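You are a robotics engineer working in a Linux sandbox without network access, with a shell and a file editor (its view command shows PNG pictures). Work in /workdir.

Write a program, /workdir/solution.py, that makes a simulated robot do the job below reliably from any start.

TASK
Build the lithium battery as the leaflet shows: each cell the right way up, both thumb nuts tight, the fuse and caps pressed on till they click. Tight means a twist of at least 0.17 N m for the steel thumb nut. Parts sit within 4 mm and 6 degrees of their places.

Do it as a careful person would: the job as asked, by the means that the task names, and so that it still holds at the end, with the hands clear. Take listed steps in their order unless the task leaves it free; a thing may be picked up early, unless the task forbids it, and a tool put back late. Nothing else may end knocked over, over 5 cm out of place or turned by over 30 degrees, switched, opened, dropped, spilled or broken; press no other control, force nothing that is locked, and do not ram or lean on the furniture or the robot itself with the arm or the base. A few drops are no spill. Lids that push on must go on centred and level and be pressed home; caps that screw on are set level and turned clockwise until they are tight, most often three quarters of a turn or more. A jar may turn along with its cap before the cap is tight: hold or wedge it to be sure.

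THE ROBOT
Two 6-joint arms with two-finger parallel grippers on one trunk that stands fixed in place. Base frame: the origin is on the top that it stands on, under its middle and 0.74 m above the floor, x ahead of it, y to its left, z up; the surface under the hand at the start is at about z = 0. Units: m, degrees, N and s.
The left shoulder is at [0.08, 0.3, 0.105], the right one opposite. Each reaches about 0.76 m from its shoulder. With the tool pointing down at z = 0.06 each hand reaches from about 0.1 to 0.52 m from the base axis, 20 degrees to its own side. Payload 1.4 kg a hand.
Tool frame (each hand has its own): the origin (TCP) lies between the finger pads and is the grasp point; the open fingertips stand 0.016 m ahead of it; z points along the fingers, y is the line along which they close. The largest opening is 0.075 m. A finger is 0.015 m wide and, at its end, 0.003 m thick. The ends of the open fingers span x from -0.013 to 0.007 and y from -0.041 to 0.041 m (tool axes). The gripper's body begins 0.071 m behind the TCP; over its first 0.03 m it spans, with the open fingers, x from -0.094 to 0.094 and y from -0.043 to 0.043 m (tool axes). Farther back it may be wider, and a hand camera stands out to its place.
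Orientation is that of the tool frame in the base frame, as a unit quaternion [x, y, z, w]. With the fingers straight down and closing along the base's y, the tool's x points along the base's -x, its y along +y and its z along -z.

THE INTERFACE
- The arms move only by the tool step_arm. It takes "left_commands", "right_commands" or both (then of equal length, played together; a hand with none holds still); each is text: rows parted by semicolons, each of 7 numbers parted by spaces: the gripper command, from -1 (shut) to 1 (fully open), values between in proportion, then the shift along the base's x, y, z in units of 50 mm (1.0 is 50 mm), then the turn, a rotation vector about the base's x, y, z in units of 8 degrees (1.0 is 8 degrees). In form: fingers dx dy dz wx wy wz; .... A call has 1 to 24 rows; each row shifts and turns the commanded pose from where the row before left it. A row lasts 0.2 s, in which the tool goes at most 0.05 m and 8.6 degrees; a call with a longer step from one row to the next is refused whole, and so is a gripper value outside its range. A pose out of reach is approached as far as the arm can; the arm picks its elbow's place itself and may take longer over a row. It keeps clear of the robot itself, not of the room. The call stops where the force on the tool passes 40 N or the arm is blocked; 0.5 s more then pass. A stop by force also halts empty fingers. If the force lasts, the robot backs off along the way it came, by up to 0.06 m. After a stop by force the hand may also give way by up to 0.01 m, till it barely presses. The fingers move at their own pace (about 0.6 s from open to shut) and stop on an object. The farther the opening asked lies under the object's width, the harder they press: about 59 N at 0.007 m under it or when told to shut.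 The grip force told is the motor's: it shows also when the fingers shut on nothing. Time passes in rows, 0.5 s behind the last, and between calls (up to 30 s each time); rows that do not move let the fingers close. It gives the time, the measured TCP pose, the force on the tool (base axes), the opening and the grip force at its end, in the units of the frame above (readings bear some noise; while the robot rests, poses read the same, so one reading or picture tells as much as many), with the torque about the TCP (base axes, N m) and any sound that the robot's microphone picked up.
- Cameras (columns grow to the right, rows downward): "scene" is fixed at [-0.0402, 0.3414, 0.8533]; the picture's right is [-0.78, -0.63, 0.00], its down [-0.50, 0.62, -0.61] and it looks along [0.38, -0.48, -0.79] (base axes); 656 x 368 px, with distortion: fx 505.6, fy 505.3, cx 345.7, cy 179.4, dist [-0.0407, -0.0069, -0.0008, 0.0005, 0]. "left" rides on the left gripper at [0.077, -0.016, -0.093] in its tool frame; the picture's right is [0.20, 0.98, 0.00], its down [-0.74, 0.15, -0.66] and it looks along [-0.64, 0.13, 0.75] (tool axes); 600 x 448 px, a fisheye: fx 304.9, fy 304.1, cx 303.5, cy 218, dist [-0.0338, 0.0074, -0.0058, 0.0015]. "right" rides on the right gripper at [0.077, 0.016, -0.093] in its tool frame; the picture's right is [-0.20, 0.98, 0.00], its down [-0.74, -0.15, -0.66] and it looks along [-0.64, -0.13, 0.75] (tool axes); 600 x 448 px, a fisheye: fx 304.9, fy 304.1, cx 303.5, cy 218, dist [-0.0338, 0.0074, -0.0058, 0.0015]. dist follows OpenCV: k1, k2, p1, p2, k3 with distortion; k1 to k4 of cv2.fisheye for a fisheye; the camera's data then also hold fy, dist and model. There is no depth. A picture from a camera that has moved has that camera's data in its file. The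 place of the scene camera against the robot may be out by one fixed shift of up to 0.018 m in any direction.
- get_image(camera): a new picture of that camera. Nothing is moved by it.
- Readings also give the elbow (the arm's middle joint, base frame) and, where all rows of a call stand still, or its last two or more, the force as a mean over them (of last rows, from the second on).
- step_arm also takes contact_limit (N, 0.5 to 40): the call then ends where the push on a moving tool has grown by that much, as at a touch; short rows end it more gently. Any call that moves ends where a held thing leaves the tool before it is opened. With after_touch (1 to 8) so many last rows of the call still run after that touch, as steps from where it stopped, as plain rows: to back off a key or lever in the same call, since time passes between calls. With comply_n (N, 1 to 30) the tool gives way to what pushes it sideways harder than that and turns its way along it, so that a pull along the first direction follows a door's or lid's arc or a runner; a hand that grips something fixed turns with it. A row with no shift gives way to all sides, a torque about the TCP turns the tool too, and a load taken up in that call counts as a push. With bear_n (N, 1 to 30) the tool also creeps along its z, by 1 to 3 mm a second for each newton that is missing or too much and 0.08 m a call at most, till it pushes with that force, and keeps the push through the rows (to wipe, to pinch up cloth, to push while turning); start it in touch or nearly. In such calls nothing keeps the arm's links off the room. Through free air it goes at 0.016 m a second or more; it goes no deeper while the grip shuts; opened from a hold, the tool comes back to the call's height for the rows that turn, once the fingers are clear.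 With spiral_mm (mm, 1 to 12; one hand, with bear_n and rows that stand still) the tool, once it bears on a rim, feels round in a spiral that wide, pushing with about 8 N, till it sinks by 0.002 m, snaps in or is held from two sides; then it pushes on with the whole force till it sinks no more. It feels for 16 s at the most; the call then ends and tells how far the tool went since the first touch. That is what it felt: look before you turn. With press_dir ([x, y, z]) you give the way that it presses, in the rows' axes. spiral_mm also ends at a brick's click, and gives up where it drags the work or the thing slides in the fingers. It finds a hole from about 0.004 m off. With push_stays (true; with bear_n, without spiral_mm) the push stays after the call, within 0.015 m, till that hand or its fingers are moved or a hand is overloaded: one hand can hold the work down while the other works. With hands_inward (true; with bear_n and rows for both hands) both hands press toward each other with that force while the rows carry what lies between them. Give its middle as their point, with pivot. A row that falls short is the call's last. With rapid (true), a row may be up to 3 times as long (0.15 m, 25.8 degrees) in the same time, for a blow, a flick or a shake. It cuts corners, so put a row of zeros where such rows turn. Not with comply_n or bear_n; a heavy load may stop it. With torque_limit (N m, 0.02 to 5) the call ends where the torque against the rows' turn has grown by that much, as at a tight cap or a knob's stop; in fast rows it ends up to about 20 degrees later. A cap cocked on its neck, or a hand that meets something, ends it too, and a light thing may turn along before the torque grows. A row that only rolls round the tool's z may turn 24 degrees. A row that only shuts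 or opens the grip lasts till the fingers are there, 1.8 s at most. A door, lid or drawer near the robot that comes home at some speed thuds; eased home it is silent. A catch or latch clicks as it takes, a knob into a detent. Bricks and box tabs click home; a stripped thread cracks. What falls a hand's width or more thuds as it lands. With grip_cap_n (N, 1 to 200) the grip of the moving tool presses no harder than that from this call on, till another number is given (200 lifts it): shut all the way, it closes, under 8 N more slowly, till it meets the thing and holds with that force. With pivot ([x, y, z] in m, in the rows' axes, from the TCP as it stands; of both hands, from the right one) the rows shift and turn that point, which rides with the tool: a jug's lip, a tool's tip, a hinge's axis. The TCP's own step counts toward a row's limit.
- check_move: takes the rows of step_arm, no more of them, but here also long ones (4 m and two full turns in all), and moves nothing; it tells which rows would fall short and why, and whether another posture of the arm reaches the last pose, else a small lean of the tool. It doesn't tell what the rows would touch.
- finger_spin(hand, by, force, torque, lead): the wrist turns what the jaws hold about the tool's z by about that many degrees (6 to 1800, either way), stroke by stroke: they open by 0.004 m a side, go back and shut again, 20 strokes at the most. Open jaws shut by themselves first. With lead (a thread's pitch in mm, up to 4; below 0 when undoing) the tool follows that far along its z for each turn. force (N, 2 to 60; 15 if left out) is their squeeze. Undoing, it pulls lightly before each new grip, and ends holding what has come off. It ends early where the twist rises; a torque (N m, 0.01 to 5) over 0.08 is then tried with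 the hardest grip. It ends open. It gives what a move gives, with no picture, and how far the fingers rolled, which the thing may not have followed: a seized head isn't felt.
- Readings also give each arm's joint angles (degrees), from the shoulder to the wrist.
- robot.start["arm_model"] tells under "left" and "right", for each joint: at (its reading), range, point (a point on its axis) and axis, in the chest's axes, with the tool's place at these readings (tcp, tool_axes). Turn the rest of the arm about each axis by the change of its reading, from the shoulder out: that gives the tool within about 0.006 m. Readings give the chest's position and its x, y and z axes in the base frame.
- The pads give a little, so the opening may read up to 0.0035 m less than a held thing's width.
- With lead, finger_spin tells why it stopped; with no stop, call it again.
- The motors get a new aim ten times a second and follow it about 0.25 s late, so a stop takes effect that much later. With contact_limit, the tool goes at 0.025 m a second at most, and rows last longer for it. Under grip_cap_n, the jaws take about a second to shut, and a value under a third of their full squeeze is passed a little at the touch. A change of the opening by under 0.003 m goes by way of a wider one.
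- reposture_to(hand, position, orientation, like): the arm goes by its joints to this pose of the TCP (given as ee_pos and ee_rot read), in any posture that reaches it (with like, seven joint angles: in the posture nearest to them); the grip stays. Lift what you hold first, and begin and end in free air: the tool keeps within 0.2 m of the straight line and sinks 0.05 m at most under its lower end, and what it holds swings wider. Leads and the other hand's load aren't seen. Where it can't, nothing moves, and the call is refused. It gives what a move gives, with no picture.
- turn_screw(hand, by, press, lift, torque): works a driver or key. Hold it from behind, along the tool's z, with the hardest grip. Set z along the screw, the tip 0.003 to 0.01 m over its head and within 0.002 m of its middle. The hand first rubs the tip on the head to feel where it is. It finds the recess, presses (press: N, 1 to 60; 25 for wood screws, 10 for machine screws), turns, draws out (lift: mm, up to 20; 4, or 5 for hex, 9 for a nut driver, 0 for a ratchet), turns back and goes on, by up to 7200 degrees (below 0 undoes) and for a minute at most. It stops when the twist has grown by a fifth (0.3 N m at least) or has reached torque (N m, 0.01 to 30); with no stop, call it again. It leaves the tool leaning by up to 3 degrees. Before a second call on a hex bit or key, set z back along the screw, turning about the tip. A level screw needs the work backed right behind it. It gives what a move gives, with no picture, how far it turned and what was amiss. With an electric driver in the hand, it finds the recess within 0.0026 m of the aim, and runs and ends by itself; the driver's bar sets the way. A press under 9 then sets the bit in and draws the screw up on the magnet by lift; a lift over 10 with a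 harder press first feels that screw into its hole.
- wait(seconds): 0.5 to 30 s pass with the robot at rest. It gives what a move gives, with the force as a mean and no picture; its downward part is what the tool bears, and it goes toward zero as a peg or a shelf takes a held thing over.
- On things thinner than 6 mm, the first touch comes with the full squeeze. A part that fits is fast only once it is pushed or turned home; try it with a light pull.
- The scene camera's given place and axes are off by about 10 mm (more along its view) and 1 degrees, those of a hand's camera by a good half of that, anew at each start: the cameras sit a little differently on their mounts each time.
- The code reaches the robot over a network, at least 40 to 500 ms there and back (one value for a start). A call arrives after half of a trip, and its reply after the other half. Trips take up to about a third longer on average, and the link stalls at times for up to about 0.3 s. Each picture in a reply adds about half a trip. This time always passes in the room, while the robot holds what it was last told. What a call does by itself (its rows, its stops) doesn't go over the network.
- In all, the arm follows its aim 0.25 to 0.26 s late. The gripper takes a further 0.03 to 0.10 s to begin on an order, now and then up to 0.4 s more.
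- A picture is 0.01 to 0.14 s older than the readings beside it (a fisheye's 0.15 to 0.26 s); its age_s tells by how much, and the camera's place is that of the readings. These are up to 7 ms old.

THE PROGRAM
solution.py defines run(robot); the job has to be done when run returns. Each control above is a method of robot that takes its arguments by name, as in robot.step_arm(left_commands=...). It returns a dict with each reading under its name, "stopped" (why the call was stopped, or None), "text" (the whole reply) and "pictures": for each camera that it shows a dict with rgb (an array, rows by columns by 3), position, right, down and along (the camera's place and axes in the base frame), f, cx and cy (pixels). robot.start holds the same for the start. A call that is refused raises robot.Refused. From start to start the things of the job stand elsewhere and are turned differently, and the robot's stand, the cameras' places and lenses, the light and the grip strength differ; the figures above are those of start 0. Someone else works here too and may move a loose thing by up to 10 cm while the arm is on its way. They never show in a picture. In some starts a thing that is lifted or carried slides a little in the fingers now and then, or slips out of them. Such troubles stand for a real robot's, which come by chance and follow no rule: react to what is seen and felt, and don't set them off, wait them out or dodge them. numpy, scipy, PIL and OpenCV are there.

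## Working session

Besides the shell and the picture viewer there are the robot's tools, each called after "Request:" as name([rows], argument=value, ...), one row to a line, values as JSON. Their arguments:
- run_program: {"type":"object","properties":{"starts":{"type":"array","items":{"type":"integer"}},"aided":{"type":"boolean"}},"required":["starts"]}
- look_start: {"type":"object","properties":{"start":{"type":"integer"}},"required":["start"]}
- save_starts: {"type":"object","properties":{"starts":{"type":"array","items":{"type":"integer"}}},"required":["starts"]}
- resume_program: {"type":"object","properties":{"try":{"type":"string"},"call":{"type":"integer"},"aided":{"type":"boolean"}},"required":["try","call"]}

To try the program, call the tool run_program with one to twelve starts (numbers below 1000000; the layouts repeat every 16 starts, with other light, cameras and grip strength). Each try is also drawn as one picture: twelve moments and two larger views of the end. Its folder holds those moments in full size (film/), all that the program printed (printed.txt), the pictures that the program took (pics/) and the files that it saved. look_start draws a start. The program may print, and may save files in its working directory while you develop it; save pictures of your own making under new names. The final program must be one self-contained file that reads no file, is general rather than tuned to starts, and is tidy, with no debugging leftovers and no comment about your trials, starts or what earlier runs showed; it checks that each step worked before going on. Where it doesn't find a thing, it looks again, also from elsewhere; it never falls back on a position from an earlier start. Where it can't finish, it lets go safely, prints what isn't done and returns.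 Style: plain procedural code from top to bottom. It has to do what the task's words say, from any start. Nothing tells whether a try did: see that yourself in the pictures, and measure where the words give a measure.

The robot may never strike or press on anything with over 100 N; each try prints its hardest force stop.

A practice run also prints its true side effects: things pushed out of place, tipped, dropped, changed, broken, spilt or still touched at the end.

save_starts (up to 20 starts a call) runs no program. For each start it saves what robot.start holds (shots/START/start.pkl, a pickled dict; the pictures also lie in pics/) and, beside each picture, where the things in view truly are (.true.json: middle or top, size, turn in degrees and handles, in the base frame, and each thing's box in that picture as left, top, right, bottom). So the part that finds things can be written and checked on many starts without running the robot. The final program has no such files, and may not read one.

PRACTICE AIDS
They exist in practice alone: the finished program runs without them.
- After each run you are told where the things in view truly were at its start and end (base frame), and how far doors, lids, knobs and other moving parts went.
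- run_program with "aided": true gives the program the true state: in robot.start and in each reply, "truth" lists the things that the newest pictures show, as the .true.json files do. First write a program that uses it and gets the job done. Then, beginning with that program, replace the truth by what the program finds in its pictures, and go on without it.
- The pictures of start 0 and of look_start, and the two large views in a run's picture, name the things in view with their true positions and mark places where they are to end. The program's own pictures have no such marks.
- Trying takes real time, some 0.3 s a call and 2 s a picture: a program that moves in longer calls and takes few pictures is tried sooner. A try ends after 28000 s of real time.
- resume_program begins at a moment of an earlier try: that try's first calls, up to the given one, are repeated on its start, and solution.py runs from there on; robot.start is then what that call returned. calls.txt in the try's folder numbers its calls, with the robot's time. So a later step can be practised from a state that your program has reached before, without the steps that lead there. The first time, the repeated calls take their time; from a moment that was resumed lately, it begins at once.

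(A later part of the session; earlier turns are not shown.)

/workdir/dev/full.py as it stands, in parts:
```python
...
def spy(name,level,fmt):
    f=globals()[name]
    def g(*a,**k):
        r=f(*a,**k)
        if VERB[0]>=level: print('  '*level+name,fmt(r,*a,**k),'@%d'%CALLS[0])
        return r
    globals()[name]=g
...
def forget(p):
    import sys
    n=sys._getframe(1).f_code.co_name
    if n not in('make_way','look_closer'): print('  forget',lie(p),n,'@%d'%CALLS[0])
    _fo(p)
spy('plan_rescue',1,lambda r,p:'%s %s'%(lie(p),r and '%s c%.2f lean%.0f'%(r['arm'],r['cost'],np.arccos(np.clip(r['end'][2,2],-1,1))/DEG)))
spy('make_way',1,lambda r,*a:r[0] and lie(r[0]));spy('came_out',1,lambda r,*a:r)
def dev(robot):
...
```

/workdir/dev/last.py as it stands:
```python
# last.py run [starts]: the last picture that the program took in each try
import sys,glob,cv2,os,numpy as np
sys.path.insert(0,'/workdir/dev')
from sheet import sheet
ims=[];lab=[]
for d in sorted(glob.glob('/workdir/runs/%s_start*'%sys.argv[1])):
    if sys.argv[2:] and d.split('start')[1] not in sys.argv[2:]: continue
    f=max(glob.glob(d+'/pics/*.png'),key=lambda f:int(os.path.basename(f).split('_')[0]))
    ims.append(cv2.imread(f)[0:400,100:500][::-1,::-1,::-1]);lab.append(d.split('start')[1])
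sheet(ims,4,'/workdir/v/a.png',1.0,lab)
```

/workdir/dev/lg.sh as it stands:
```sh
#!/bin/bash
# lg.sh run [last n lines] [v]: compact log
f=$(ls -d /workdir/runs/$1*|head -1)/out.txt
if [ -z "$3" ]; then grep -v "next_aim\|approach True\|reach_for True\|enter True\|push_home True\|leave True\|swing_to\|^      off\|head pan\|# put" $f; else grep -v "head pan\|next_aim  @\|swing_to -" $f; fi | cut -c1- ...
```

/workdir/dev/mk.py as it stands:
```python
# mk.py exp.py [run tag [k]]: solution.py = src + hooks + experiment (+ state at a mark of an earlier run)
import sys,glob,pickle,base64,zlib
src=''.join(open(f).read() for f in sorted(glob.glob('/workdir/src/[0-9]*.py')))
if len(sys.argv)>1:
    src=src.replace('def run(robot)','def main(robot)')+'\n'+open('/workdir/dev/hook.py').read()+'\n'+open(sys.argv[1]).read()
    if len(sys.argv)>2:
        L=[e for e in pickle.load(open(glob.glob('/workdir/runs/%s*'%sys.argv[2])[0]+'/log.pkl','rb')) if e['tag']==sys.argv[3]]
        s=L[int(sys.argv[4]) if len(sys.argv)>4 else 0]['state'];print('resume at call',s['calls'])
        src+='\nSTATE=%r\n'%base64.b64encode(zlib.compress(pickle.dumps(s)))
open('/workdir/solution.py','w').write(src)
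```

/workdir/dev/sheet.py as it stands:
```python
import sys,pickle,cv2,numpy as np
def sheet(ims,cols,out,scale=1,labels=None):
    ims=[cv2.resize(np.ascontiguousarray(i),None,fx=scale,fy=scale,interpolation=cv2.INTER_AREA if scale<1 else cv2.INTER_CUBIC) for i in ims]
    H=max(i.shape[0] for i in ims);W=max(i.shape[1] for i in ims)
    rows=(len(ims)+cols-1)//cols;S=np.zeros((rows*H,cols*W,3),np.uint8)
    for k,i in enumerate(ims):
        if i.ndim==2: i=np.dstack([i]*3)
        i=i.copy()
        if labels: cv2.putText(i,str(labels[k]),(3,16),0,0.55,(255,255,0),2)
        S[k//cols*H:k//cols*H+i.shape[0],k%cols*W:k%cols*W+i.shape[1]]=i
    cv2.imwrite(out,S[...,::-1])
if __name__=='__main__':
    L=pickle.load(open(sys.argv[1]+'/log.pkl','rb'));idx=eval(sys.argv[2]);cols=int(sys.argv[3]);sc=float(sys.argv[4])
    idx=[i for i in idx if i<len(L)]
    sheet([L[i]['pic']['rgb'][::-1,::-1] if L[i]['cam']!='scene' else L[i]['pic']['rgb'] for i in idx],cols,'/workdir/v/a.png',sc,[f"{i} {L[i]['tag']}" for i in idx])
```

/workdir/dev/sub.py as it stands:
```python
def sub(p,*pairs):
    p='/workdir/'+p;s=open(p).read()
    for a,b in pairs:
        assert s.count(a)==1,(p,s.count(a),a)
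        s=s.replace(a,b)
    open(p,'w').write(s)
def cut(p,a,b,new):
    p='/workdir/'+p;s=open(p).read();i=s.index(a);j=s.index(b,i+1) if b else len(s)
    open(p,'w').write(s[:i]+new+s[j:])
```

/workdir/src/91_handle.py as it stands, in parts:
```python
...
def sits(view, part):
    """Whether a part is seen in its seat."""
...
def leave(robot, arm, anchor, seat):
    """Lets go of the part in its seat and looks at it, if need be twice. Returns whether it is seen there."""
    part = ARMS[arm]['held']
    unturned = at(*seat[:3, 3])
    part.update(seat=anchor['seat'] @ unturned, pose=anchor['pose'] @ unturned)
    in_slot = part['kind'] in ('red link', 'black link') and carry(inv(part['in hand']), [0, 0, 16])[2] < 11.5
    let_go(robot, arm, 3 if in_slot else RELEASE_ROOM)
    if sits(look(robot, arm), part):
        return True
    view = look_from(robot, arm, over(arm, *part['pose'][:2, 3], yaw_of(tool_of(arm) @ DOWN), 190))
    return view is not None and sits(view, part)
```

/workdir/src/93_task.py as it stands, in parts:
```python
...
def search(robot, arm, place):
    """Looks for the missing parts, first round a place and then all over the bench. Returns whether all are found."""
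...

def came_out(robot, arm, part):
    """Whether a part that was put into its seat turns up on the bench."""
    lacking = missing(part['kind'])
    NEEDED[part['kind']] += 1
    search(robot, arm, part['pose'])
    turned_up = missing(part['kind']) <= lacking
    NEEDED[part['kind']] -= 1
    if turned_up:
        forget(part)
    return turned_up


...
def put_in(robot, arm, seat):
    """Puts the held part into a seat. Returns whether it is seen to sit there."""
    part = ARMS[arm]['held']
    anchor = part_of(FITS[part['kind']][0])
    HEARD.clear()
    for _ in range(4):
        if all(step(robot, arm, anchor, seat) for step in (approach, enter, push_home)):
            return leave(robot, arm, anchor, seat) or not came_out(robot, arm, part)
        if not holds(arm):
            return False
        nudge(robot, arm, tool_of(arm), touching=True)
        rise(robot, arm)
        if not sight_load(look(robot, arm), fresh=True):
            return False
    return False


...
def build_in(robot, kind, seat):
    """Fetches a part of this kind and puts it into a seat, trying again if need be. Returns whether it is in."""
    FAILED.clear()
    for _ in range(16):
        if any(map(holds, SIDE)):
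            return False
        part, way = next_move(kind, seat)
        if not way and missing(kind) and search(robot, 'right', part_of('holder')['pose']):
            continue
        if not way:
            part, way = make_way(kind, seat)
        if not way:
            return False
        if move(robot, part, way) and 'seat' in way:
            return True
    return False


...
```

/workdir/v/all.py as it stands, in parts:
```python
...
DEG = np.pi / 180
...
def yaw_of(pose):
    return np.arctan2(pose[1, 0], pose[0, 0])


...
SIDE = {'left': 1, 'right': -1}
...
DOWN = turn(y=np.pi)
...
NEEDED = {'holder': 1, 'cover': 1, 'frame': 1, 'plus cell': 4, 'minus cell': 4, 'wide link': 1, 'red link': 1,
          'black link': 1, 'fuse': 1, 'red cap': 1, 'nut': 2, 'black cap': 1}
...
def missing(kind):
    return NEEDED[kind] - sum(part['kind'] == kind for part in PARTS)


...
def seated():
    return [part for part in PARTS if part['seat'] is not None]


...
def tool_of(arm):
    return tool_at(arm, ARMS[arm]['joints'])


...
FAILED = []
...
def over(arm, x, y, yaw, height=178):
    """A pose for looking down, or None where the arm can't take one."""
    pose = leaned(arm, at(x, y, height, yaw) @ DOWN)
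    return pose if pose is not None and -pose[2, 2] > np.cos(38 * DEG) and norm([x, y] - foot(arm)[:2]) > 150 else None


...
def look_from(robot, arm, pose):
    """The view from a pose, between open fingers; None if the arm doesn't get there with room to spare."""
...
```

```bash
cd /workdir; cat src/92_nuts.py; cat src/8_survey.py
```

```text
# ---------------------------------------------------------------- turning the thumb nuts
# Angles here count clockwise, seen from above.

# The light grip (N) slips on the nut before it can do harm. The twists (N m) are as read, with the wrist's friction.
LIGHT_GRIP, HARD_GRIP = 24, 200
SNUG, TIGHT = 0.17, 0.35
CLEAR_OF_NUT, TURN = 34, 2 * np.pi


def nut_pose(nut):
    """A nut halfway down its thread, where the fingers stay while it turns."""
    return level(nut['pose']) @ at(z=-2.5)


def plan_strokes(nut):
    """The arm, the grasp and the first and last angle of the longest stroke about the nut's rod; or None."""
    points, pose, best = obstacles(nut), nut_pose(nut), (20 * DEG, None)
    angles = np.arange(48) * 7.5 * DEG
    for (grasp, _, cost), arm in itertools.product(grasps_of('nut'), SIDE):
        tools = [pose @ at(yaw=-angle) @ grasp for angle in angles]
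        free = [min(leeway(joints_for(arm, at(z=z) @ tool)) for z in (0, 6)) > 3 * DEG
                and clearance(arm, tool, CLEAR_OF_NUT, points) > 3 for tool in tools]
        count, first = max((np.argmin(np.append(np.roll(free, -first), False)), first) for first in range(48))
        if angles[count - 1] * (count > 0) - cost > best[0]:
            best = angles[count - 1] - cost, {'arm': arm, 'grasp': grasp, 'first': angles[first],
                                              'last': angles[first] + angles[count - 1]}
    return best[1]


def on_nut(nut, strokes, angle):
    return nut_pose(nut) @ at(yaw=-angle) @ strokes['grasp']


def angle_of(nut, strokes):
    """The angle at which the tool stands."""
    middle = (strokes['first'] + strokes['last']) / 2
    return middle - yaw_of(tool_of(strokes['arm']) @ inv(on_nut(nut, strokes, middle)))


def swing_to(robot, nut, strokes, angle, step=7.5 * DEG, **options):
    """Turns the tool about the rod."""
    start = angle_of(nut, strokes)
    angles = np.append(np.linspace(start, angle, int(abs(angle - start) / step) + 2)[1:], angle)
    return follow(robot, strokes['arm'],
                  [joints_for(strokes['arm'], on_nut(nut, strokes, angle)) for angle in angles], **options)


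def go_to_nut(robot, nut):
    """Puts open fingers round a nut on its rod. Returns the plan of the strokes, or None."""
    strokes = plan_strokes(nut)
    if strokes is None or not take_turn(robot, strokes['arm']):
        return None
    arm, middle = strokes['arm'], (strokes['first'] + strokes['last']) / 2
    ARMS[arm]['told opening'] = CLEAR_OF_NUT + 4
    for height in (30, 0):
        pose = leaned(arm, at(z=height) @ on_nut(nut, strokes, middle)) if height else on_nut(nut, strokes, middle)
        if pose is None or not travel(robot, arm, pose) or not sight_stack(look(robot, arm)):
            return None
    return strokes


def grip_nut(robot, nut, strokes, angle, force):
    """Opens the fingers, turns them to an angle and shuts them again. Returns whether they hold the nut."""
    arm = strokes['arm']
    if ARMS[arm]['told opening'] < CLEAR_OF_NUT:
        set_fingers(robot, arm, CLEAR_OF_NUT)
    swing_to(robot, nut, strokes, angle)
    set_fingers(robot, arm, 0, grip_cap_n=force)
    return abs(ARMS[arm]['opening'] - 23) < 3


def run_nut(robot, nut, strokes, amount):
    """Runs a nut down by so much or until it is snug, or back if the amount is below zero.

    Returns whether the fingers had the nut in every stroke.
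    """
    start, end = (strokes['first'], strokes['last'])[::int(np.sign(amount))]
    while abs(amount) > DEG:
        if not grip_nut(robot, nut, strokes, start, LIGHT_GRIP if amount > 0 else HARD_GRIP):
            return False
        stroke = min(amount, end - start, key=abs)
        reply = swing_to(robot, nut, strokes, start + stroke, touching=True)
        if amount > 0 and (reply['stopped'] or reply[strokes['arm'] + '_wrist_torque'][2] > SNUG):
            break
        amount -= stroke
    return True


def tighten(robot, nut, strokes):
    """Turns a snug nut on in small steps until the twist is there twice running. Returns whether it is."""
    for _ in range(int(3 * TURN / (strokes['last'] - strokes['first']))):
        if not grip_nut(robot, nut, strokes, strokes['first'], HARD_GRIP):
            return False
        felt = 0
        for angle in np.arange(strokes['first'] + 5 * DEG, strokes['last'], 9 * DEG):
            reply = swing_to(robot, nut, strokes, angle, 3 * DEG, touching=True)
            before, felt = felt, reply[strokes['arm'] + '_wrist_torque'][2]
            if min(before, felt) > TIGHT:
                return True
    return False


def leave_nut(robot, strokes):
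    nudge(robot, strokes['arm'], tool_of(strokes['arm']), touching=True)
    set_fingers(robot, strokes['arm'], CLEAR_OF_NUT, grip_cap_n=HARD_GRIP)
    rise(robot, strokes['arm'])


def fasten(robot, first, second):
    """Tightens both nuts. Returns whether both are tight.

    The rods stand outside the cells, so one nut alone would tip the cover like a see-saw. The first nut therefore
    stops short of the cover, and the second is eased again before the first comes down.
    """
    visits = (first, [4.2], False), (second, [9, -0.55], False), (first, [5], True), (second, [], True)
    for nut, amounts, last in visits:
        strokes = go_to_nut(robot, nut)
        if strokes is None:
            return False
        done = all(run_nut(robot, nut, strokes, amount * TURN) for amount in amounts)
        done = done and (not last or tighten(robot, nut, strokes))
        leave_nut(robot, strokes)
        if not done:
            return False
    return True

# ---------------------------------------------------------------- looking round

GROUPS = (('cover', 'frame'), ('plus cell', 'minus cell'), ('wide link', 'red link', 'black link'),
          ('fuse', 'red cap', 'nut', 'black cap'))
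# Where to look from: (x, y from the holder, yaw in degrees).
STATIONS = {'right': ((330, 0, 0), (340, -140, -25), (200, -160, -25), (300, 30, -60), (330, -20, 70), (340, 140, 35),
                      (210, 190, 20), (160, 40, 0)),
            'left': ((330, 330, 0), (170, 300, -10), (340, 170, -30), (220, 120, -60), (300, 40, -20))}


def stations(arm, middle):
    """Places and turns for looking round a holder that stands at this y; the left arm stays within its reach."""
    return [(x, y + (max(middle, -200) if arm == 'left' else middle), yaw * DEG) for x, y, yaw in STATIONS[arm]]


def look(robot, arm):
    return make_view(arm, listen(robot.get_image(camera=arm))['pictures'][arm], ARMS[arm]['opening'])


def over(arm, x, y, yaw, height=178):
    """A pose for looking down, or None where the arm can't take one."""
    pose = leaned(arm, at(x, y, height, yaw) @ DOWN)
    return pose if pose is not None and -pose[2, 2] > np.cos(38 * DEG) and norm([x, y] - foot(arm)[:2]) > 150 else None


def park(robot, arm):
    """Draws an arm back to its own side."""
    pose = over(arm, 235, 300 * SIDE[arm] + (70 if arm == 'left' else -10), 0, 200)
    return miss(tool_of(arm), pose) < 30 or travel(robot, arm, pose)


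def take_turn(robot, arm):
    """Makes room for an arm."""
    return park(robot, 'left' if arm == 'right' else 'right')


def look_from(robot, arm, pose):
    """The view from a pose, between open fingers; None if the arm doesn't get there with room to spare."""
    if pose is None or clearance(arm, pose, OPEN, obstacles()) < 8 or not take_turn(robot, arm):
        return None
    if clearance(arm, tool_of(arm), OPEN, obstacles()) < 8:
        rise(robot, arm)
    ARMS[arm]['told opening'] = OPEN
    return look(robot, arm) if travel(robot, arm, pose) else None


def sight_layout(view):
    """The holder's pose as the camera sees it, told from all known parts together."""
    holder, *others = PARTS
    eye = at(*eye_of(view))
    points = np.vstack([carry(part['pose'], SKINS[part['kind']][1][::9]) for part in PARTS])
    colours = np.concatenate([SKINS[part['kind']][2][::9] for part in PARTS])
    turns = [eye @ turn(*angles) @ inv(eye) for angles in itertools.product(np.arange(-7, 8) * DEG, repeat=3)]
    best = max(turns, key=lambda turned: LIKENESS[colours, colours_at(view, carry(turned, points))[0]].sum())
    pose, support, count = fit(view, 'holder', best @ holder['pose'], LOOSE, (), (14, 10, *REACHES), view['tool'],
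                               riding(holder, others))
    return {'holder': inv(view['tool'] @ view['mount']) @ pose} if support > 0.42 and count > 200 else {}


def survey_view(robot, arm, x, y, yaw, views):
    """Looks from one place, if the arm gets there, and adds the view."""
    view = look_from(robot, arm, over(arm, x, y, yaw))
    if view is None:
        return
    mounts = [other['fitted mount'] for other in views if other['arm'] == arm and other['fitted mount'] is not None]
    view['fitted mount'] = fit_mount(view) if len(mounts) < 3 else None
    if view['fitted mount'] is not None and not mounts:
        ARMS[arm]['mount'] = view['mount'] = view['fitted mount']
    view['sightings'] = sight_landmarks(view, views) or (sight_layout(view) if PARTS else {})
    views.append(view)


def list_parts(views):
    """Finds all parts anew in the views of the calibrated arms. Returns whether it is clear how the holder stands."""
    views = [view for view in views if any(other['sightings'] for other in views if other['arm'] == view['arm'])]
    PARTS.clear()
    find_parts(views, ['holder'], BENCH)
    if not PARTS:
        return False
    holder = part_of('holder')
    find_parts(views, GROUPS[0], around(holder['pose'], 400))
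    BARE_BENCH[:] = map_room(views)
    for kinds in GROUPS[1:]:
        find_parts(views, kinds, BARE_BENCH)
    votes = marks_shown(views, holder['pose']) - marks_shown(views, holder['pose'] @ at(yaw=np.pi))
    holder.update(pose=holder['pose'] @ at(yaw=0 if votes > 0 else np.pi), seat=at())
    return abs(votes) > 1


def survey(robot):
    """Calibrates both arms on the big parts and finds all parts. Returns whether none is missing."""
    views = []
    for x, y, yaw in ((260, -210, 0), (300, -90, 20), (300, -310, -10), (220, 0, 30), (360, -180, 45)):
        survey_view(robot, 'right', x, y, yaw * DEG, views)
        if views and 'holder' in views[-1]['sightings']:
            break
    else:
        return False
    middle = (views[-1]['tool'] @ views[-1]['mount'] @ views[-1]['sightings']['holder'])[1, 3]
    for dx, dy, dyaw in ((0, 0, 0), (-40, 50, 20), (30, 25, -15)):
        for arm in STATIONS:
            for x, y, yaw in stations(arm, middle):
                survey_view(robot, arm, x + dx, y + dy, yaw + dyaw * DEG, views)
            calibrate(views)
            oriented = list_parts(views)
        if oriented and not any(map(missing, NEEDED)):
            return True
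    return oriented and search(robot, 'right', part_of('holder')['pose'])


def begin(robot):
    PARTS.clear()
    ROOM.clear()
    for arm in SIDE:
        ARMS[arm] = {'errors': np.zeros(8), 'mount': GIVEN_MOUNT[arm], 'wood': np.array([0.25, 0.16, 0.075]),
                     'heading': np.zeros(6), 'swing': None, 'told opening': OPEN, 'held': None}
    note(robot.start)
    for state in ARMS.values():
        state['aim'] = state['joints']
```

```bash
cd /workdir; export OMP_NUM_THREADS=1; python3 - <<'E'
exec(open('/workdir/dev/sub.py').read())
sub('src/91_handle.py',
('''    """Lets go of the part in its seat and looks at it, if need be twice. Returns whether it is seen there."""''',
'''    """Lets go of the part in its seat and looks at it, if need be from all sides. Returns whether it is seen there."""'''),
('''    view = look_from(robot, arm, over(arm, *part['pose'][:2, 3], yaw_of(tool_of(arm) @ DOWN), 190))
    return view is not None and sits(view, part)''',
'''    yaws = yaw_of(tool_of(arm) @ DOWN) + np.array([0, -50, 50, -100, 100]) * DEG
    views = (look_from(robot, arm, over(arm, *part['pose'][:2, 3], yaw, 190)) for yaw in yaws)
    return any(view is not None and sits(view, part) for view in views)'''))
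cut('src/93_task.py','def came_out','\n\n# ------','''def seek_on_bench(robot, arm, part):
    """Looks for a part that isn't seen in its seat, and takes that seat as empty if the part turns up."""
    lacking = missing(part['kind'])
    NEEDED[part['kind']] += 1
    search(robot, arm, part['pose'])
    turned_up = missing(part['kind']) <= lacking
    NEEDED[part['kind']] -= 1
    if turned_up:
        forget(part)
''')
sub('src/93_task.py',
('''            return leave(robot, arm, anchor, seat) or not came_out(robot, arm, part)
''','''            seen = leave(robot, arm, anchor, seat)
            if not seen:
                seek_on_bench(robot, arm, part)
            return seen
'''),
('''    FAILED.clear()
    for _ in range(16):
        if any(map(holds, SIDE)):
''','''    FAILED.clear()
    built = len(seated())
    for _ in range(16):
        if any(map(holds, SIDE)) or len(seated()) > built:
'''))
sub('dev/full.py',("spy('came_out',1,lambda r,*a:r)","spy('seek_on_bench',1,lambda r,*a:r)"))
E
awk 'length>120' src/*.py; grep -n "def missing" -B12 -A12 src/*.py | cut -d- -f3- | cut -c1-130; grep -n came_out src/*.py dev/full.py; sed -n 55,72p src/93_task.py
```

```text
    poses = [pose for pose, sure in standing_finds([view], kind, area, PARTS) if sure > least_sure(kind)]
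    poses += (fallen_finds if kind in FALLS else askew_finds)(view, kind, area, others)
    poses += [judge(view, kind, hint, others, reaches=REACHES)[0] for hint in hints]
    found = [(pose, credit(view, kind, pose, others) + 0.05 * (pose[2, 2] > FLAT)) for pose in poses
             if kind not in SMALL or in_the_open(view, kind, pose, others)]
    return [(right_way_round(view, kind, pose), sure) for pose, sure in found if sure > 0.35]


def least_sure(kind):
    return VERY_SURE if kind in LANDMARKS else SURE


src/5_find.py:134:def missing(kind):
    return NEEDED[kind] - sum(part['kind'] == kind for part in PARTS)


def loose():
    return [part for part in PARTS if part['seat'] is None]


def seated():
    return [part for part in PARTS if part['seat'] is not None]


def is_known(part):


def seek_on_bench(robot, arm, part):
    """Looks for a part that isn't seen in its seat, and takes that seat as empty if the part turns up."""
    lacking = missing(part['kind'])
    NEEDED[part['kind']] += 1
    search(robot, arm, part['pose'])
    turned_up = missing(part['kind']) <= lacking
    NEEDED[part['kind']] -= 1
    if turned_up:
        forget(part)


# ---------------------------------------------------------------- the job

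def choose(kind, seat):
    """A loose part of this kind and the way to its seat or, where that is awkward, to a better place on the bench."""
    anchor, plumb = part_of(FITS[kind][0]), CLEAR[kind] + 8
```

```bash
cd /workdir; cp -r src dev/src_051; python3 dev/mk.py dev/full.py; python3 -c "import ast;ast.parse(open('solution.py').read())"; wc -l solution.py
```

```text
2433 solution.py
```

Request:
run_program(starts=[138,139,140,141,142,143,144,145,146,147,148,153])

```text
start 138: the program ran to its end; ended at 2195 s after 970 calls; force stops 0; side effects: none; picture: runs/051_start138/film.png
truly, at the start (base frame, m): black cell holder middle [0.354, -0.122, 0.057], turned -92.0 degrees; lithium cell middle [0.26, 0.051, 0.035], turned -43.0 degrees; lithium cell middle [0.348, 0.14, 0.035], turned -102.0 degrees; lithium cell middle [0.19, -0.008, 0.035], turned -76.0 degrees; lithium cell middle [0.485, 0.078, 0.035], turned -117.0 degrees; lithium cell middle [0.475, 0.172, 0.035], turned -122.0 degrees; lithium cell middle [0.404, 0.054, 0.035], turned -97.0 degrees; lithium cell middle [0.166, 0.064, 0.035], turned -84.0 degrees; lithium cell middle [0.328, 0.049, 0.035], turned -66.0 degrees; orange cell frame middle [0.226, -0.375, 0.005], turned 7.0 degrees; wide copper link middle [0.465, -0.074, 0.009], turned -1.0 degrees; red terminal link middle [0.396, 0.134, 0.019], turned 1.0 degrees; black terminal link middle [0.454, -0.216, 0.019], turned -86.0 degrees; grey battery cover middle [0.422, -0.371, 0.016], turned -93.0 degrees; steel thumb nut middle [0.186, -0.068, 0.009], turned -71.0 degrees; steel thumb nut middle [0.256, -0.047, 0.009], turned 10.0 degrees
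truly, at the end (base frame, m): black cell holder middle [0.354, -0.123, 0.057], turned -92.0 degrees; lithium cell middle [0.331, -0.14, 0.041], turned -74.0 degrees; lithium cell middle [0.373, -0.178, 0.041], turned -124.0 degrees; lithium cell middle [0.329, -0.176, 0.041], turned -65.0 degrees; lithium cell middle [0.378, -0.07, 0.041], turned 132.0 degrees; lithium cell middle [0.333, -0.068, 0.041], turned 36.0 degrees; lithium cell middle [0.332, -0.104, 0.041], turned -175.0 degrees; lithium cell middle [0.376, -0.107, 0.041], turned -173.0 degrees; orange cell frame middle [0.353, -0.124, 0.08], turned 88.0 degrees; wide copper link middle [0.352, -0.125, 0.084], turned -92.0 degrees; red terminal link middle [0.356, -0.071, 0.095], turned -92.0 degrees; grey battery cover middle [0.354, -0.124, 0.1], turned -93.0 degrees; steel thumb nut middle [0.35, -0.209, 0.108], turned 60.0 degrees; steel thumb nut middle [0.357, -0.037, 0.108], turned 127.0 degrees; yellow block fuse middle [0.334, -0.123, 0.113], turned -93.0 degrees; red terminal cap middle [0.344, -0.071, 0.111], turned -77.0 degrees
  free_hand None @968
  free_hand None @969
The battery is built.
# end call 970 pic 291 t 3391 cpu 275

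start 139: the program ran to its end; ended at 1965 s after 871 calls; force stops 0; side effects: none; picture: runs/051_start139/film.png
truly, at the start (base frame, m): black cell holder middle [0.361, -0.229, 0.057], turned -82.0 degrees; lithium cell middle [0.261, -0.049, 0.035], turned -71.0 degrees; lithium cell middle [0.343, 0.014, 0.035], turned -79.0 degrees; lithium cell middle [0.217, 0.018, 0.035], turned -60.0 degrees; lithium cell middle [0.495, 0.032, 0.035], turned -102.0 degrees; lithium cell middle [0.406, 0.078, 0.035], turned -160.0 degrees; lithium cell middle [0.404, -0.005, 0.035], turned -103.0 degrees; lithium cell middle [0.237, 0.096, 0.035], turned -115.0 degrees; lithium cell middle [0.376, -0.062, 0.035], turned -74.0 degrees; orange cell frame middle [0.209, -0.473, 0.005], turned -133.0 degrees; wide copper link middle [0.481, -0.177, 0.009], turned -83.0 degrees; red terminal link middle [0.494, -0.05, 0.019], turned 127.0 degrees; black terminal link middle [0.489, -0.312, 0.019], turned -80.0 degrees; grey battery cover middle [0.446, -0.465, 0.016], turned -98.0 degrees; steel thumb nut middle [0.192, -0.122, 0.009], turned -111.0 degrees; steel thumb nut middle [0.262, -0.103, 0.009], turned -86.0 degrees
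truly, at the end (base frame, m): black cell holder middle [0.36, -0.23, 0.057], turned -83.0 degrees; lithium cell middle [0.341, -0.25, 0.041], turned 28.0 degrees; lithium cell middle [0.385, -0.245, 0.041], turned -98.0 degrees; lithium cell middle [0.346, -0.287, 0.041], turned -168.0 degrees; lithium cell middle [0.331, -0.179, 0.041], turned 179.0 degrees; lithium cell middle [0.375, -0.174, 0.041], turned 16.0 degrees; lithium cell middle [0.336, -0.215, 0.041], turned 104.0 degrees; lithium cell middle [0.38, -0.209, 0.041], turned 69.0 degrees; orange cell frame middle [0.36, -0.23, 0.08], turned -83.0 degrees; wide copper link middle [0.361, -0.231, 0.084], turned -83.0 degrees; red terminal link middle [0.354, -0.177, 0.095], turned -83.0 degrees; black terminal link middle [0.367, -0.284, 0.095], turned -82.0 degrees; grey battery cover middle [0.361, -0.23, 0.1], turned -83.0 degrees; steel thumb nut middle [0.372, -0.315, 0.108], turned 155.0 degrees; steel thumb nut middle [0.349, -0.144, 0.108], turned 115.0 degrees; yellow block fuse middle [0.342, -0.233, 0.113], turned -83.0 degrees
  free_hand None @868
  free_hand None @869
The battery is built.
# end call 871 pic 268 t 3046 cpu 233

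start 140: the program ran to its end; ended at 2080 s after 927 calls; force stops 0; side effects: none; picture: runs/051_start140/film.png
truly, at the start (base frame, m): 
truly, at the end (base frame, m): black cell holder middle [0.377, -0.226, 0.057], turned -93.0 degrees; lithium cell middle [0.354, -0.243, 0.041], turned 112.0 degrees; lithium cell middle [0.359, -0.171, 0.041], turned -156.0 degrees; lithium cell middle [0.352, -0.279, 0.041], turned -19.0 degrees; lithium cell middle [0.402, -0.175, 0.041], turned -60.0 degrees; lithium cell middle [0.356, -0.207, 0.041], turned -23.0 degrees; orange cell frame middle [0.377, -0.227, 0.08], turned -94.0 degrees; wide copper link middle [0.377, -0.227, 0.084], turned -93.0 degrees; red terminal link middle [0.379, -0.174, 0.095], turned -94.0 degrees; black terminal link middle [0.374, -0.281, 0.095], turned -94.0 degrees; grey battery cover middle [0.378, -0.227, 0.1], turned -93.0 degrees; steel thumb nut middle [0.382, -0.141, 0.108], turned 132.0 degrees; steel thumb nut middle [0.372, -0.312, 0.108], turned 74.0 degrees; yellow block fuse middle [0.358, -0.226, 0.113], turned 87.0 degrees; red terminal cap middle [0.367, -0.173, 0.111], turned 88.0 degrees; black terminal cap middle [0.362, -0.28, 0.11], turned 0.0 degrees
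  free_hand None @925
  free_hand None @926
The battery is built.
# end call 927 pic 288 t 3249 cpu 269

start 141: the program ran to its end; ended at 2142 s after 974 calls; force stops 0; side effects: none; picture: runs/051_start141/film.png
truly, at the start (base frame, m): 
truly, at the end (base frame, m): black cell holder middle [0.349, -0.116, 0.057], turned -89.0 degrees; lithium cell middle [0.327, -0.062, 0.041], turned 155.0 degrees; lithium cell middle [0.326, -0.098, 0.041], turned 106.0 degrees; lithium cell middle [0.327, -0.134, 0.041], turned 174.0 degrees; lithium cell middle [0.328, -0.17, 0.041], turned 40.0 degrees; orange cell frame middle [0.349, -0.116, 0.08], turned -89.0 degrees; red terminal link middle [0.349, -0.062, 0.095], turned -90.0 degrees; black terminal link middle [0.349, -0.17, 0.095], turned -89.0 degrees; grey battery cover middle [0.35, -0.116, 0.1], turned -90.0 degrees; steel thumb nut middle [0.351, -0.202, 0.108], turned 59.0 degrees; steel thumb nut middle [0.348, -0.03, 0.108], turned -127.0 degrees; yellow block fuse middle [0.33, -0.116, 0.113], turned -89.0 degrees; red terminal cap middle [0.337, -0.062, 0.111], turned 101.0 degrees; black terminal cap middle [0.337, -0.171, 0.11], turned 50.0 degrees
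  free_hand None @971
  free_hand None @972
The battery is built.
# end call 974 pic 299 t 3495 cpu 251

start 142: the program ran to its end; ended at 1830 s after 837 calls; force stops 0; side effects: none; picture: runs/051_start142/film.png
truly, at the start (base frame, m): 
truly, at the end (base frame, m): black cell holder middle [0.355, -0.121, 0.057], turned -81.0 degrees; lithium cell middle [0.324, -0.071, 0.041], turned -94.0 degrees; lithium cell middle [0.386, -0.171, 0.041], turned 37.0 degrees; lithium cell middle [0.341, -0.178, 0.041], turned 87.0 degrees; lithium cell middle [0.336, -0.142, 0.041], turned 83.0 degrees; lithium cell middle [0.331, -0.106, 0.041], turned 8.0 degrees; orange cell frame middle [0.355, -0.122, 0.08], turned -81.0 degrees; wide copper link middle [0.355, -0.121, 0.084], turned -81.0 degrees; red terminal link middle [0.346, -0.068, 0.095], turned -82.0 degrees; black terminal link middle [0.362, -0.176, 0.095], turned -81.0 degrees; grey battery cover middle [0.356, -0.122, 0.1], turned -81.0 degrees; steel thumb nut middle [0.342, -0.036, 0.108], turned 88.0 degrees; steel thumb nut middle [0.369, -0.206, 0.108], turned -106.0 degrees; yellow block fuse middle [0.336, -0.125, 0.113], turned -81.0 degrees; red terminal cap middle [0.334, -0.07, 0.11], turned 50.0 degrees; black terminal cap middle [0.35, -0.178, 0.111], turned 68.0 degrees
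  free_hand None @835
  free_hand None @836
The battery is built.
# end call 837 pic 253 t 2953 cpu 239

start 143: the program ran to its end; ended at 2106 s after 875 calls; force stops 0; side effects: none; picture: runs/051_start143/film.png
truly, at the start (base frame, m): 
truly, at the end (base frame, m): black cell holder middle [0.366, -0.346, 0.057], turned -89.0 degrees; lithium cell middle [0.343, -0.292, 0.041], turned 96.0 degrees; lithium cell middle [0.344, -0.364, 0.041], turned -104.0 degrees; lithium cell middle [0.343, -0.328, 0.041], turned 116.0 degrees; lithium cell middle [0.389, -0.399, 0.041], turned 147.0 degrees; lithium cell middle [0.388, -0.363, 0.041], turned 177.0 degrees; lithium cell middle [0.388, -0.291, 0.041], turned 28.0 degrees; lithium cell middle [0.387, -0.327, 0.041], turned -31.0 degrees; lithium cell middle [0.344, -0.4, 0.041], turned 161.0 degrees; orange cell frame middle [0.365, -0.345, 0.08], turned -90.0 degrees; wide copper link middle [0.365, -0.345, 0.084], turned 91.0 degrees; red terminal link middle [0.366, -0.292, 0.095], turned -90.0 degrees; black terminal link middle [0.366, -0.399, 0.095], turned -89.0 degrees; grey battery cover middle [0.367, -0.345, 0.1], turned -89.0 degrees; steel thumb nut middle [0.365, -0.26, 0.108], turned -132.0 degrees; steel thumb nut middle [0.367, -0.432, 0.108], turned -33.0 degrees
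  free_hand None @872
  free_hand None @873
The battery is built.
# end call 875 pic 281 t 3199 cpu 172

start 144: the program ran to its end; ended at 1993 s after 906 calls; force stops 0; side effects: none; picture: runs/051_start144/film.png
truly, at the start (base frame, m): 
truly, at the end (base frame, m): black cell holder middle [0.357, -0.092, 0.057], turned -90.0 degrees; lithium cell middle [0.336, -0.11, 0.041], turned -35.0 degrees; lithium cell middle [0.335, -0.038, 0.041], turned 19.0 degrees; lithium cell middle [0.336, -0.074, 0.041], turned -152.0 degrees; lithium cell middle [0.335, -0.147, 0.041], turned -123.0 degrees; orange cell frame middle [0.357, -0.093, 0.08], turned -90.0 degrees; red terminal link middle [0.357, -0.039, 0.095], turned -90.0 degrees; black terminal link middle [0.358, -0.147, 0.095], turned -90.0 degrees; grey battery cover middle [0.357, -0.093, 0.1], turned -90.0 degrees; steel thumb nut middle [0.357, -0.006, 0.108], turned 130.0 degrees; steel thumb nut middle [0.358, -0.178, 0.108], turned 0.0 degrees; yellow block fuse middle [0.337, -0.093, 0.113], turned -90.0 degrees; red terminal cap middle [0.345, -0.039, 0.11], turned 87.0 degrees; black terminal cap middle [0.346, -0.147, 0.111], turned 124.0 degrees; blue lead middle [0.294, 0.425, 0.007]; orange lead middle [0.331, 0.404, 0.012]
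  free_hand None @903
  free_hand None @904
The battery is built.
# end call 906 pic 275 t 3152 cpu 248

start 145: the program ran to its end; ended at 2099 s after 899 calls; force stops 1, the hardest at 40 N; side effects: none; picture: runs/051_start145/film.png
truly, at the start (base frame, m): 
truly, at the end (base frame, m): black cell holder middle [0.414, -0.251, 0.057], turned -26.0 degrees; lithium cell middle [0.375, -0.208, 0.041], turned -75.0 degrees; lithium cell middle [0.44, -0.238, 0.041], turned 104.0 degrees; lithium cell middle [0.407, -0.223, 0.041], turned -2.0 degrees; lithium cell middle [0.453, -0.295, 0.041], turned 8.0 degrees; lithium cell middle [0.355, -0.247, 0.041], turned -131.0 degrees; lithium cell middle [0.42, -0.279, 0.041], turned 177.0 degrees; lithium cell middle [0.387, -0.263, 0.041], turned -157.0 degrees; lithium cell middle [0.472, -0.255, 0.041], turned 79.0 degrees; orange cell frame middle [0.414, -0.252, 0.08], turned -26.0 degrees; wide copper link middle [0.414, -0.252, 0.084], turned -26.0 degrees; black terminal link middle [0.462, -0.275, 0.095], turned -26.0 degrees; grey battery cover middle [0.413, -0.251, 0.1], turned -26.0 degrees; steel thumb nut middle [0.491, -0.288, 0.108], turned 126.0 degrees; steel thumb nut middle [0.336, -0.214, 0.108], turned 31.0 degrees; yellow block fuse middle [0.404, -0.269, 0.113], turned -26.0 degrees
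  free_hand None @896
  free_hand None @897
The battery is built.
# end call 899 pic 274 t 3169 cpu 209

start 146: the program ran to its end; ended at 1821 s after 854 calls; force stops 0; side effects: none; picture: runs/051_start146/film.png
truly, at the start (base frame, m): 
truly, at the end (base frame, m): black cell holder middle [0.348, -0.316, 0.057], turned -89.0 degrees; lithium cell middle [0.325, -0.263, 0.041], turned 43.0 degrees; lithium cell middle [0.326, -0.335, 0.041], turned 153.0 degrees; lithium cell middle [0.328, -0.371, 0.041], turned -155.0 degrees; lithium cell middle [0.372, -0.369, 0.041], turned 12.0 degrees; lithium cell middle [0.368, -0.261, 0.041], turned -146.0 degrees; lithium cell middle [0.371, -0.333, 0.041], turned -152.0 degrees; lithium cell middle [0.369, -0.297, 0.041], turned 12.0 degrees; lithium cell middle [0.326, -0.299, 0.041], turned 89.0 degrees; orange cell frame middle [0.348, -0.316, 0.08], turned -89.0 degrees; wide copper link middle [0.348, -0.317, 0.084], turned -88.0 degrees; red terminal link middle [0.347, -0.263, 0.095], turned -89.0 degrees; black terminal link middle [0.35, -0.37, 0.095], turned -89.0 degrees; grey battery cover middle [0.348, -0.317, 0.1], turned -89.0 degrees; steel thumb nut middle [0.35, -0.402, 0.108], turned -117.0 degrees; steel thumb nut middle [0.346, -0.23, 0.108], turned -8.0 degrees
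  free_hand None @852
  free_hand None @853
The battery is built.
# end call 854 pic 264 t 2807 cpu 185

start 147: the program ran to its end; ended at 2244 s after 1075 calls; force stops 0; side effects: none; picture: runs/051_start147/film.png
truly, at the start (base frame, m): 
truly, at the end (base frame, m): black cell holder middle [0.374, -0.117, 0.057], turned 86.0 degrees; lithium cell middle [0.392, -0.172, 0.041], turned -153.0 degrees; lithium cell middle [0.354, -0.096, 0.041], turned -82.0 degrees; lithium cell middle [0.356, -0.062, 0.041], turned -95.0 degrees; lithium cell middle [0.348, -0.168, 0.041], turned -16.0 degrees; lithium cell middle [0.351, -0.133, 0.041], turned -85.0 degrees; orange cell frame middle [0.375, -0.118, 0.08], turned -95.0 degrees; wide copper link middle [0.376, -0.118, 0.084], turned 85.0 degrees; red terminal link middle [0.37, -0.172, 0.095], turned 85.0 degrees; black terminal link middle [0.379, -0.064, 0.095], turned 87.0 degrees; grey battery cover middle [0.375, -0.118, 0.1], turned 85.0 degrees; steel thumb nut middle [0.368, -0.203, 0.108], turned -156.0 degrees; steel thumb nut middle [0.381, -0.031, 0.108], turned -168.0 degrees; yellow block fuse middle [0.395, -0.119, 0.112], turned -95.0 degrees; red terminal cap middle [0.382, -0.173, 0.111], turned -71.0 degrees; black terminal cap middle [0.391, -0.065, 0.11], turned 80.0 degrees
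  free_hand None @1072
  free_hand None @1073
The battery is built.
# end call 1075 pic 312 t 3628 cpu 269

start 148: the program ran to its end; ended at 1923 s after 880 calls; force stops 0; side effects: none; picture: runs/051_start148/film.png
truly, at the start (base frame, m): black cell holder middle [0.36, -0.051, 0.057], turned -103.0 degrees; lithium cell middle [0.244, 0.105, 0.035], turned -90.0 degrees; lithium cell middle [0.341, 0.147, 0.035], turned -92.0 degrees; lithium cell middle [0.224, 0.175, 0.035], turned -92.0 degrees; lithium cell middle [0.396, 0.167, 0.035], turned -106.0 degrees; lithium cell middle [0.344, 0.237, 0.035], turned -69.0 degrees; lithium cell middle [0.408, 0.11, 0.035], turned -93.0 degrees; lithium cell middle [0.287, 0.211, 0.035], turned -73.0 degrees; lithium cell middle [0.312, 0.094, 0.035], turned -86.0 degrees; orange cell frame middle [0.234, -0.278, 0.005], turned 23.0 degrees; wide copper link middle [0.482, 0.141, 0.009], turned -2.0 degrees; red terminal link middle [0.521, 0.219, 0.019], turned -121.0 degrees; black terminal link middle [0.489, -0.166, 0.019], turned 91.0 degrees; grey battery cover middle [0.462, -0.307, 0.016], turned -102.0 degrees; steel thumb nut middle [0.19, -0.048, 0.009], turned -63.0 degrees; steel thumb nut middle [0.256, 0.045, 0.009], turned -75.0 degrees
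truly, at the end (base frame, m): black cell holder middle [0.358, -0.049, 0.057], turned -104.0 degrees; lithium cell middle [0.334, -0.061, 0.041], turned -63.0 degrees; lithium cell middle [0.351, 0.009, 0.041], turned 90.0 degrees; lithium cell middle [0.325, -0.096, 0.041], turned 177.0 degrees; lithium cell middle [0.367, -0.107, 0.041], turned 168.0 degrees; lithium cell middle [0.342, -0.026, 0.041], turned 173.0 degrees; orange cell frame middle [0.359, -0.049, 0.08], turned -104.0 degrees; black terminal link middle [0.345, -0.102, 0.095], turned -104.0 degrees; grey battery cover middle [0.359, -0.05, 0.1], turned -104.0 degrees; steel thumb nut middle [0.337, -0.133, 0.108], turned 63.0 degrees; steel thumb nut middle [0.38, 0.034, 0.108], turned -103.0 degrees; yellow block fuse middle [0.34, -0.045, 0.114], turned -105.0 degrees; red terminal cap middle [0.359, 0.005, 0.111], turned 3.0 degrees; black terminal cap middle [0.333, -0.1, 0.111], turned 177.0 degrees; orange lead middle [0.331, 0.454, 0.012]; blue lead middle [0.294, 0.475, 0.007]
  free_hand None @878
  free_hand None @879
The battery is built.
# end call 880 pic 268 t 3977 cpu 215

start 153: the program ran to its end; ended at 2079 s after 915 calls; force stops 0; side effects: none; picture: runs/051_start153/film.png
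truly, at the start (base frame, m): 
truly, at the end (base frame, m): black cell holder middle [0.366, -0.332, 0.057], turned -97.0 degrees; lithium cell middle [0.341, -0.347, 0.041], turned -113.0 degrees; lithium cell middle [0.351, -0.276, 0.041], turned 45.0 degrees; lithium cell middle [0.337, -0.383, 0.041], turned -98.0 degrees; lithium cell middle [0.382, -0.389, 0.041], turned 90.0 degrees; lithium cell middle [0.395, -0.282, 0.041], turned 155.0 degrees; lithium cell middle [0.385, -0.353, 0.041], turned 16.0 degrees; lithium cell middle [0.346, -0.312, 0.041], turned 148.0 degrees; lithium cell middle [0.39, -0.318, 0.041], turned 104.0 degrees; orange cell frame middle [0.367, -0.332, 0.08], turned -97.0 degrees; wide copper link middle [0.366, -0.332, 0.084], turned -97.0 degrees; red terminal link middle [0.373, -0.279, 0.095], turned -97.0 degrees; black terminal link middle [0.36, -0.385, 0.095], turned -97.0 degrees; grey battery cover middle [0.366, -0.333, 0.1], turned -98.0 degrees; steel thumb nut middle [0.377, -0.247, 0.108], turned -96.0 degrees; steel thumb nut middle [0.355, -0.418, 0.108], turned 107.0 degrees
  free_hand None @913
  free_hand None @914
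The battery is built.
# end call 915 pic 284 t 3342 cpu 189
```

```bash
cd /workdir; python3 dev/last.py 051; for s in 138 139 140 141 142 143 144 145 146 147 148 153; do echo "== $s"; W=150 dev/lg.sh 051_start$s | grep -E "STOP|False|SLID|plan_rescue|make_way|TEXT" | grep -v -E "heard: snap|row 1[0-9] \(right hand\): the held thing|heard: thud" | cut -c1-140 | head -14; done
```

```text
== 138
  approach False @112
    SLID [-2.6  0.7  0.6  0.6  1.  -0.4] z41 @156
    SLID [-2.5  0.7 -0.3  0.5  1.4 -0.1] z29 @185
  STOP@286 stopped in row 17 (left hand): the held thing left the tool; the commanded pose is now the measured one
  set_down False @286
  plan_rescue minus cell(455,43 lean90) right c3.94 lean10 @291
    SLID [-2.1  0.2 -2.5 -0.1  2.   0.9] z30 @332
  STOP@442 stopped in row 9 (left hand): the held thing left the tool; the commanded pose is now the measured one
  pick False red link left c1.05 tilt-16 w0.0  @442
  plan_rescue red link(405,136 lean99) left c1.05 lean99 @447
  plan_rescue red link(237,27 lean100) left c1.21 lean20 @474
  pick False nut right c0.97 tilt10 w0.1  @609
== 139
  pick False plus cell right c0.91 tilt10 w0.1  @43
  STOP@61 stopped in row 9 (right hand): the held thing left the tool; the commanded pose is now the measured one
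  pick False plus cell right c0.92 tilt-8 w0.0  @61
  approach False @82
    SLID [ 0.4  0.1 -1.8 -0.1 -0.8  0.4] z26 @293
  reach_for False @363
  pick False wide link right c0.91 tilt-0 w28.6  @363
  STOP@736 stopped in row 8 (right hand): the held thing left the tool; the commanded pose is now the measured one
== 140
  reach_for False @37
  pick False fuse right c0.83 tilt-0 w29.6  @37
  pick False black link right c0.87 tilt-8 w0.0  @396
  STOP@397 stopped in row 2 (right hand): the held thing left the tool; the commanded pose is now the measured one
  plan_rescue black link(458,-266 lean101) right c2.53 lean101 @408
  plan_rescue black link(252,8 lean100) left c1.12 lean20 @437
    SLID [ 0.3  0.9  2.5  0.7 -3.9  0.7] z87 @499
  enter False @499
== 141
  approach False @271
  reach_for False @293
  pick False frame right c1.93 tilt-24 w25.0  @293
  set_down False @452
  set_down False @453
  enter False @632
  STOP@829 stopped in row 5 (left hand): the held thing left the tool; the commanded pose is now the measured one
== 142
  STOP@243 stopped in row 9 (left hand): the held thing left the tool; the commanded pose is now the measured one
  pick False minus cell left c1.07 tilt-0 w0.2  @243
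  approach False @263
    SLID [-0.1  0.5 -4.2 -0.4  0.6 -0.2] z27 @298
  STOP@681 stopped in row 8 (right hand): the held thing left the tool; the commanded pose is now the measured one
== 143
    SLID [-2.5 -2.4  5.1 -3.   1.8  2.9] z94 @358
  enter False @358
  STOP@680 stopped in row 24 (right hand): the held thing left the tool; the commanded pose is now the measured one
  STOP@713 stopped in row 24 (right hand): the held thing left the tool; the commanded pose is now the measured one
== 144
    SLID [ 34.3   0.5  12.8   0.1 -33.4   0.3] z42 @223
  enter False @229
  approach False @236
  approach False @245
  approach False @252
  plan_rescue plus cell(327,-283 lean91) right c1.52 lean0 @272
    SLID [ -0.8  -0.3 -23.5   0.7   1.6   4.8] z11 @345
  STOP@346 stopped in row 1 (left hand): the held thing left the tool; the commanded pose is now the measured one
  set_down False @346
== 145
  STOP@144 stopped in row 4 (right hand): the force on the tool passed its limit at 40 N (the readings are from after the stop); the command
  approach False @144
    SLID [-0.1 -0.  -2.4  0.3 -2.4  0. ] z149 @374
  STOP@434 stopped in row 10 (left hand): the held thing left the tool; the commanded pose is now the measured one
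  set_down False @434
  set_down False @457
== 146
== 147
  approach False @44
  pick False plus cell right c1.31 tilt-0 w0.0  @221
    SLID [-2.1  0.5 -1.9  0.4  0.8  1.1] z7 @286
  STOP@341 stopped in row 9 (left hand): the held thing left the tool; the commanded pose is now the measured one
  set_down False @341
  plan_rescue plus cell(357,149 lean91) left c0.97 lean21 @347
  pick False frame right c1.61 tilt-8 w0.3  @423
  pick False frame right c1.61 tilt-0 w0.0  @436
  pick False red link right c0.84 tilt-0 w0.1  @561
  STOP@928 stopped in row 20 (right hand): the held thing left the tool; the commanded pose is now the measured one
== 148
  pick False black cap right c1.25 tilt20 w0.0  @818
== 153
    SLID [ 1.   0.3 -2.8  0.3 -1.3 -1.2] z26 @138
    SLID [-2.   0.6  0.9  0.4  0.5 -2. ] z7 @203
    SLID [ 0.2 -0.  -2.6  1.5 -0.1 -0.3] z155 @352
    SLID [-2.2  0.8 10.5  0.3 -4.1  0.2] z86 @395
    SLID [-1.3 -0.4  0.1 -0.5 -5.   0.5] z86 @397
  push_home False @399
  approach False @410
  approach False @421
  approach False @432
    SLID [  3.   -2.3 -12.7  -0.    9.2  -0.7] z18 @440
  STOP@743 stopped in row 24 (right hand): the held thing left the tool; the commanded pose is now the measured one
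  STOP@777 stopped in row 9 (right hand): the held thing left the tool; the commanded pose is now the measured one
```

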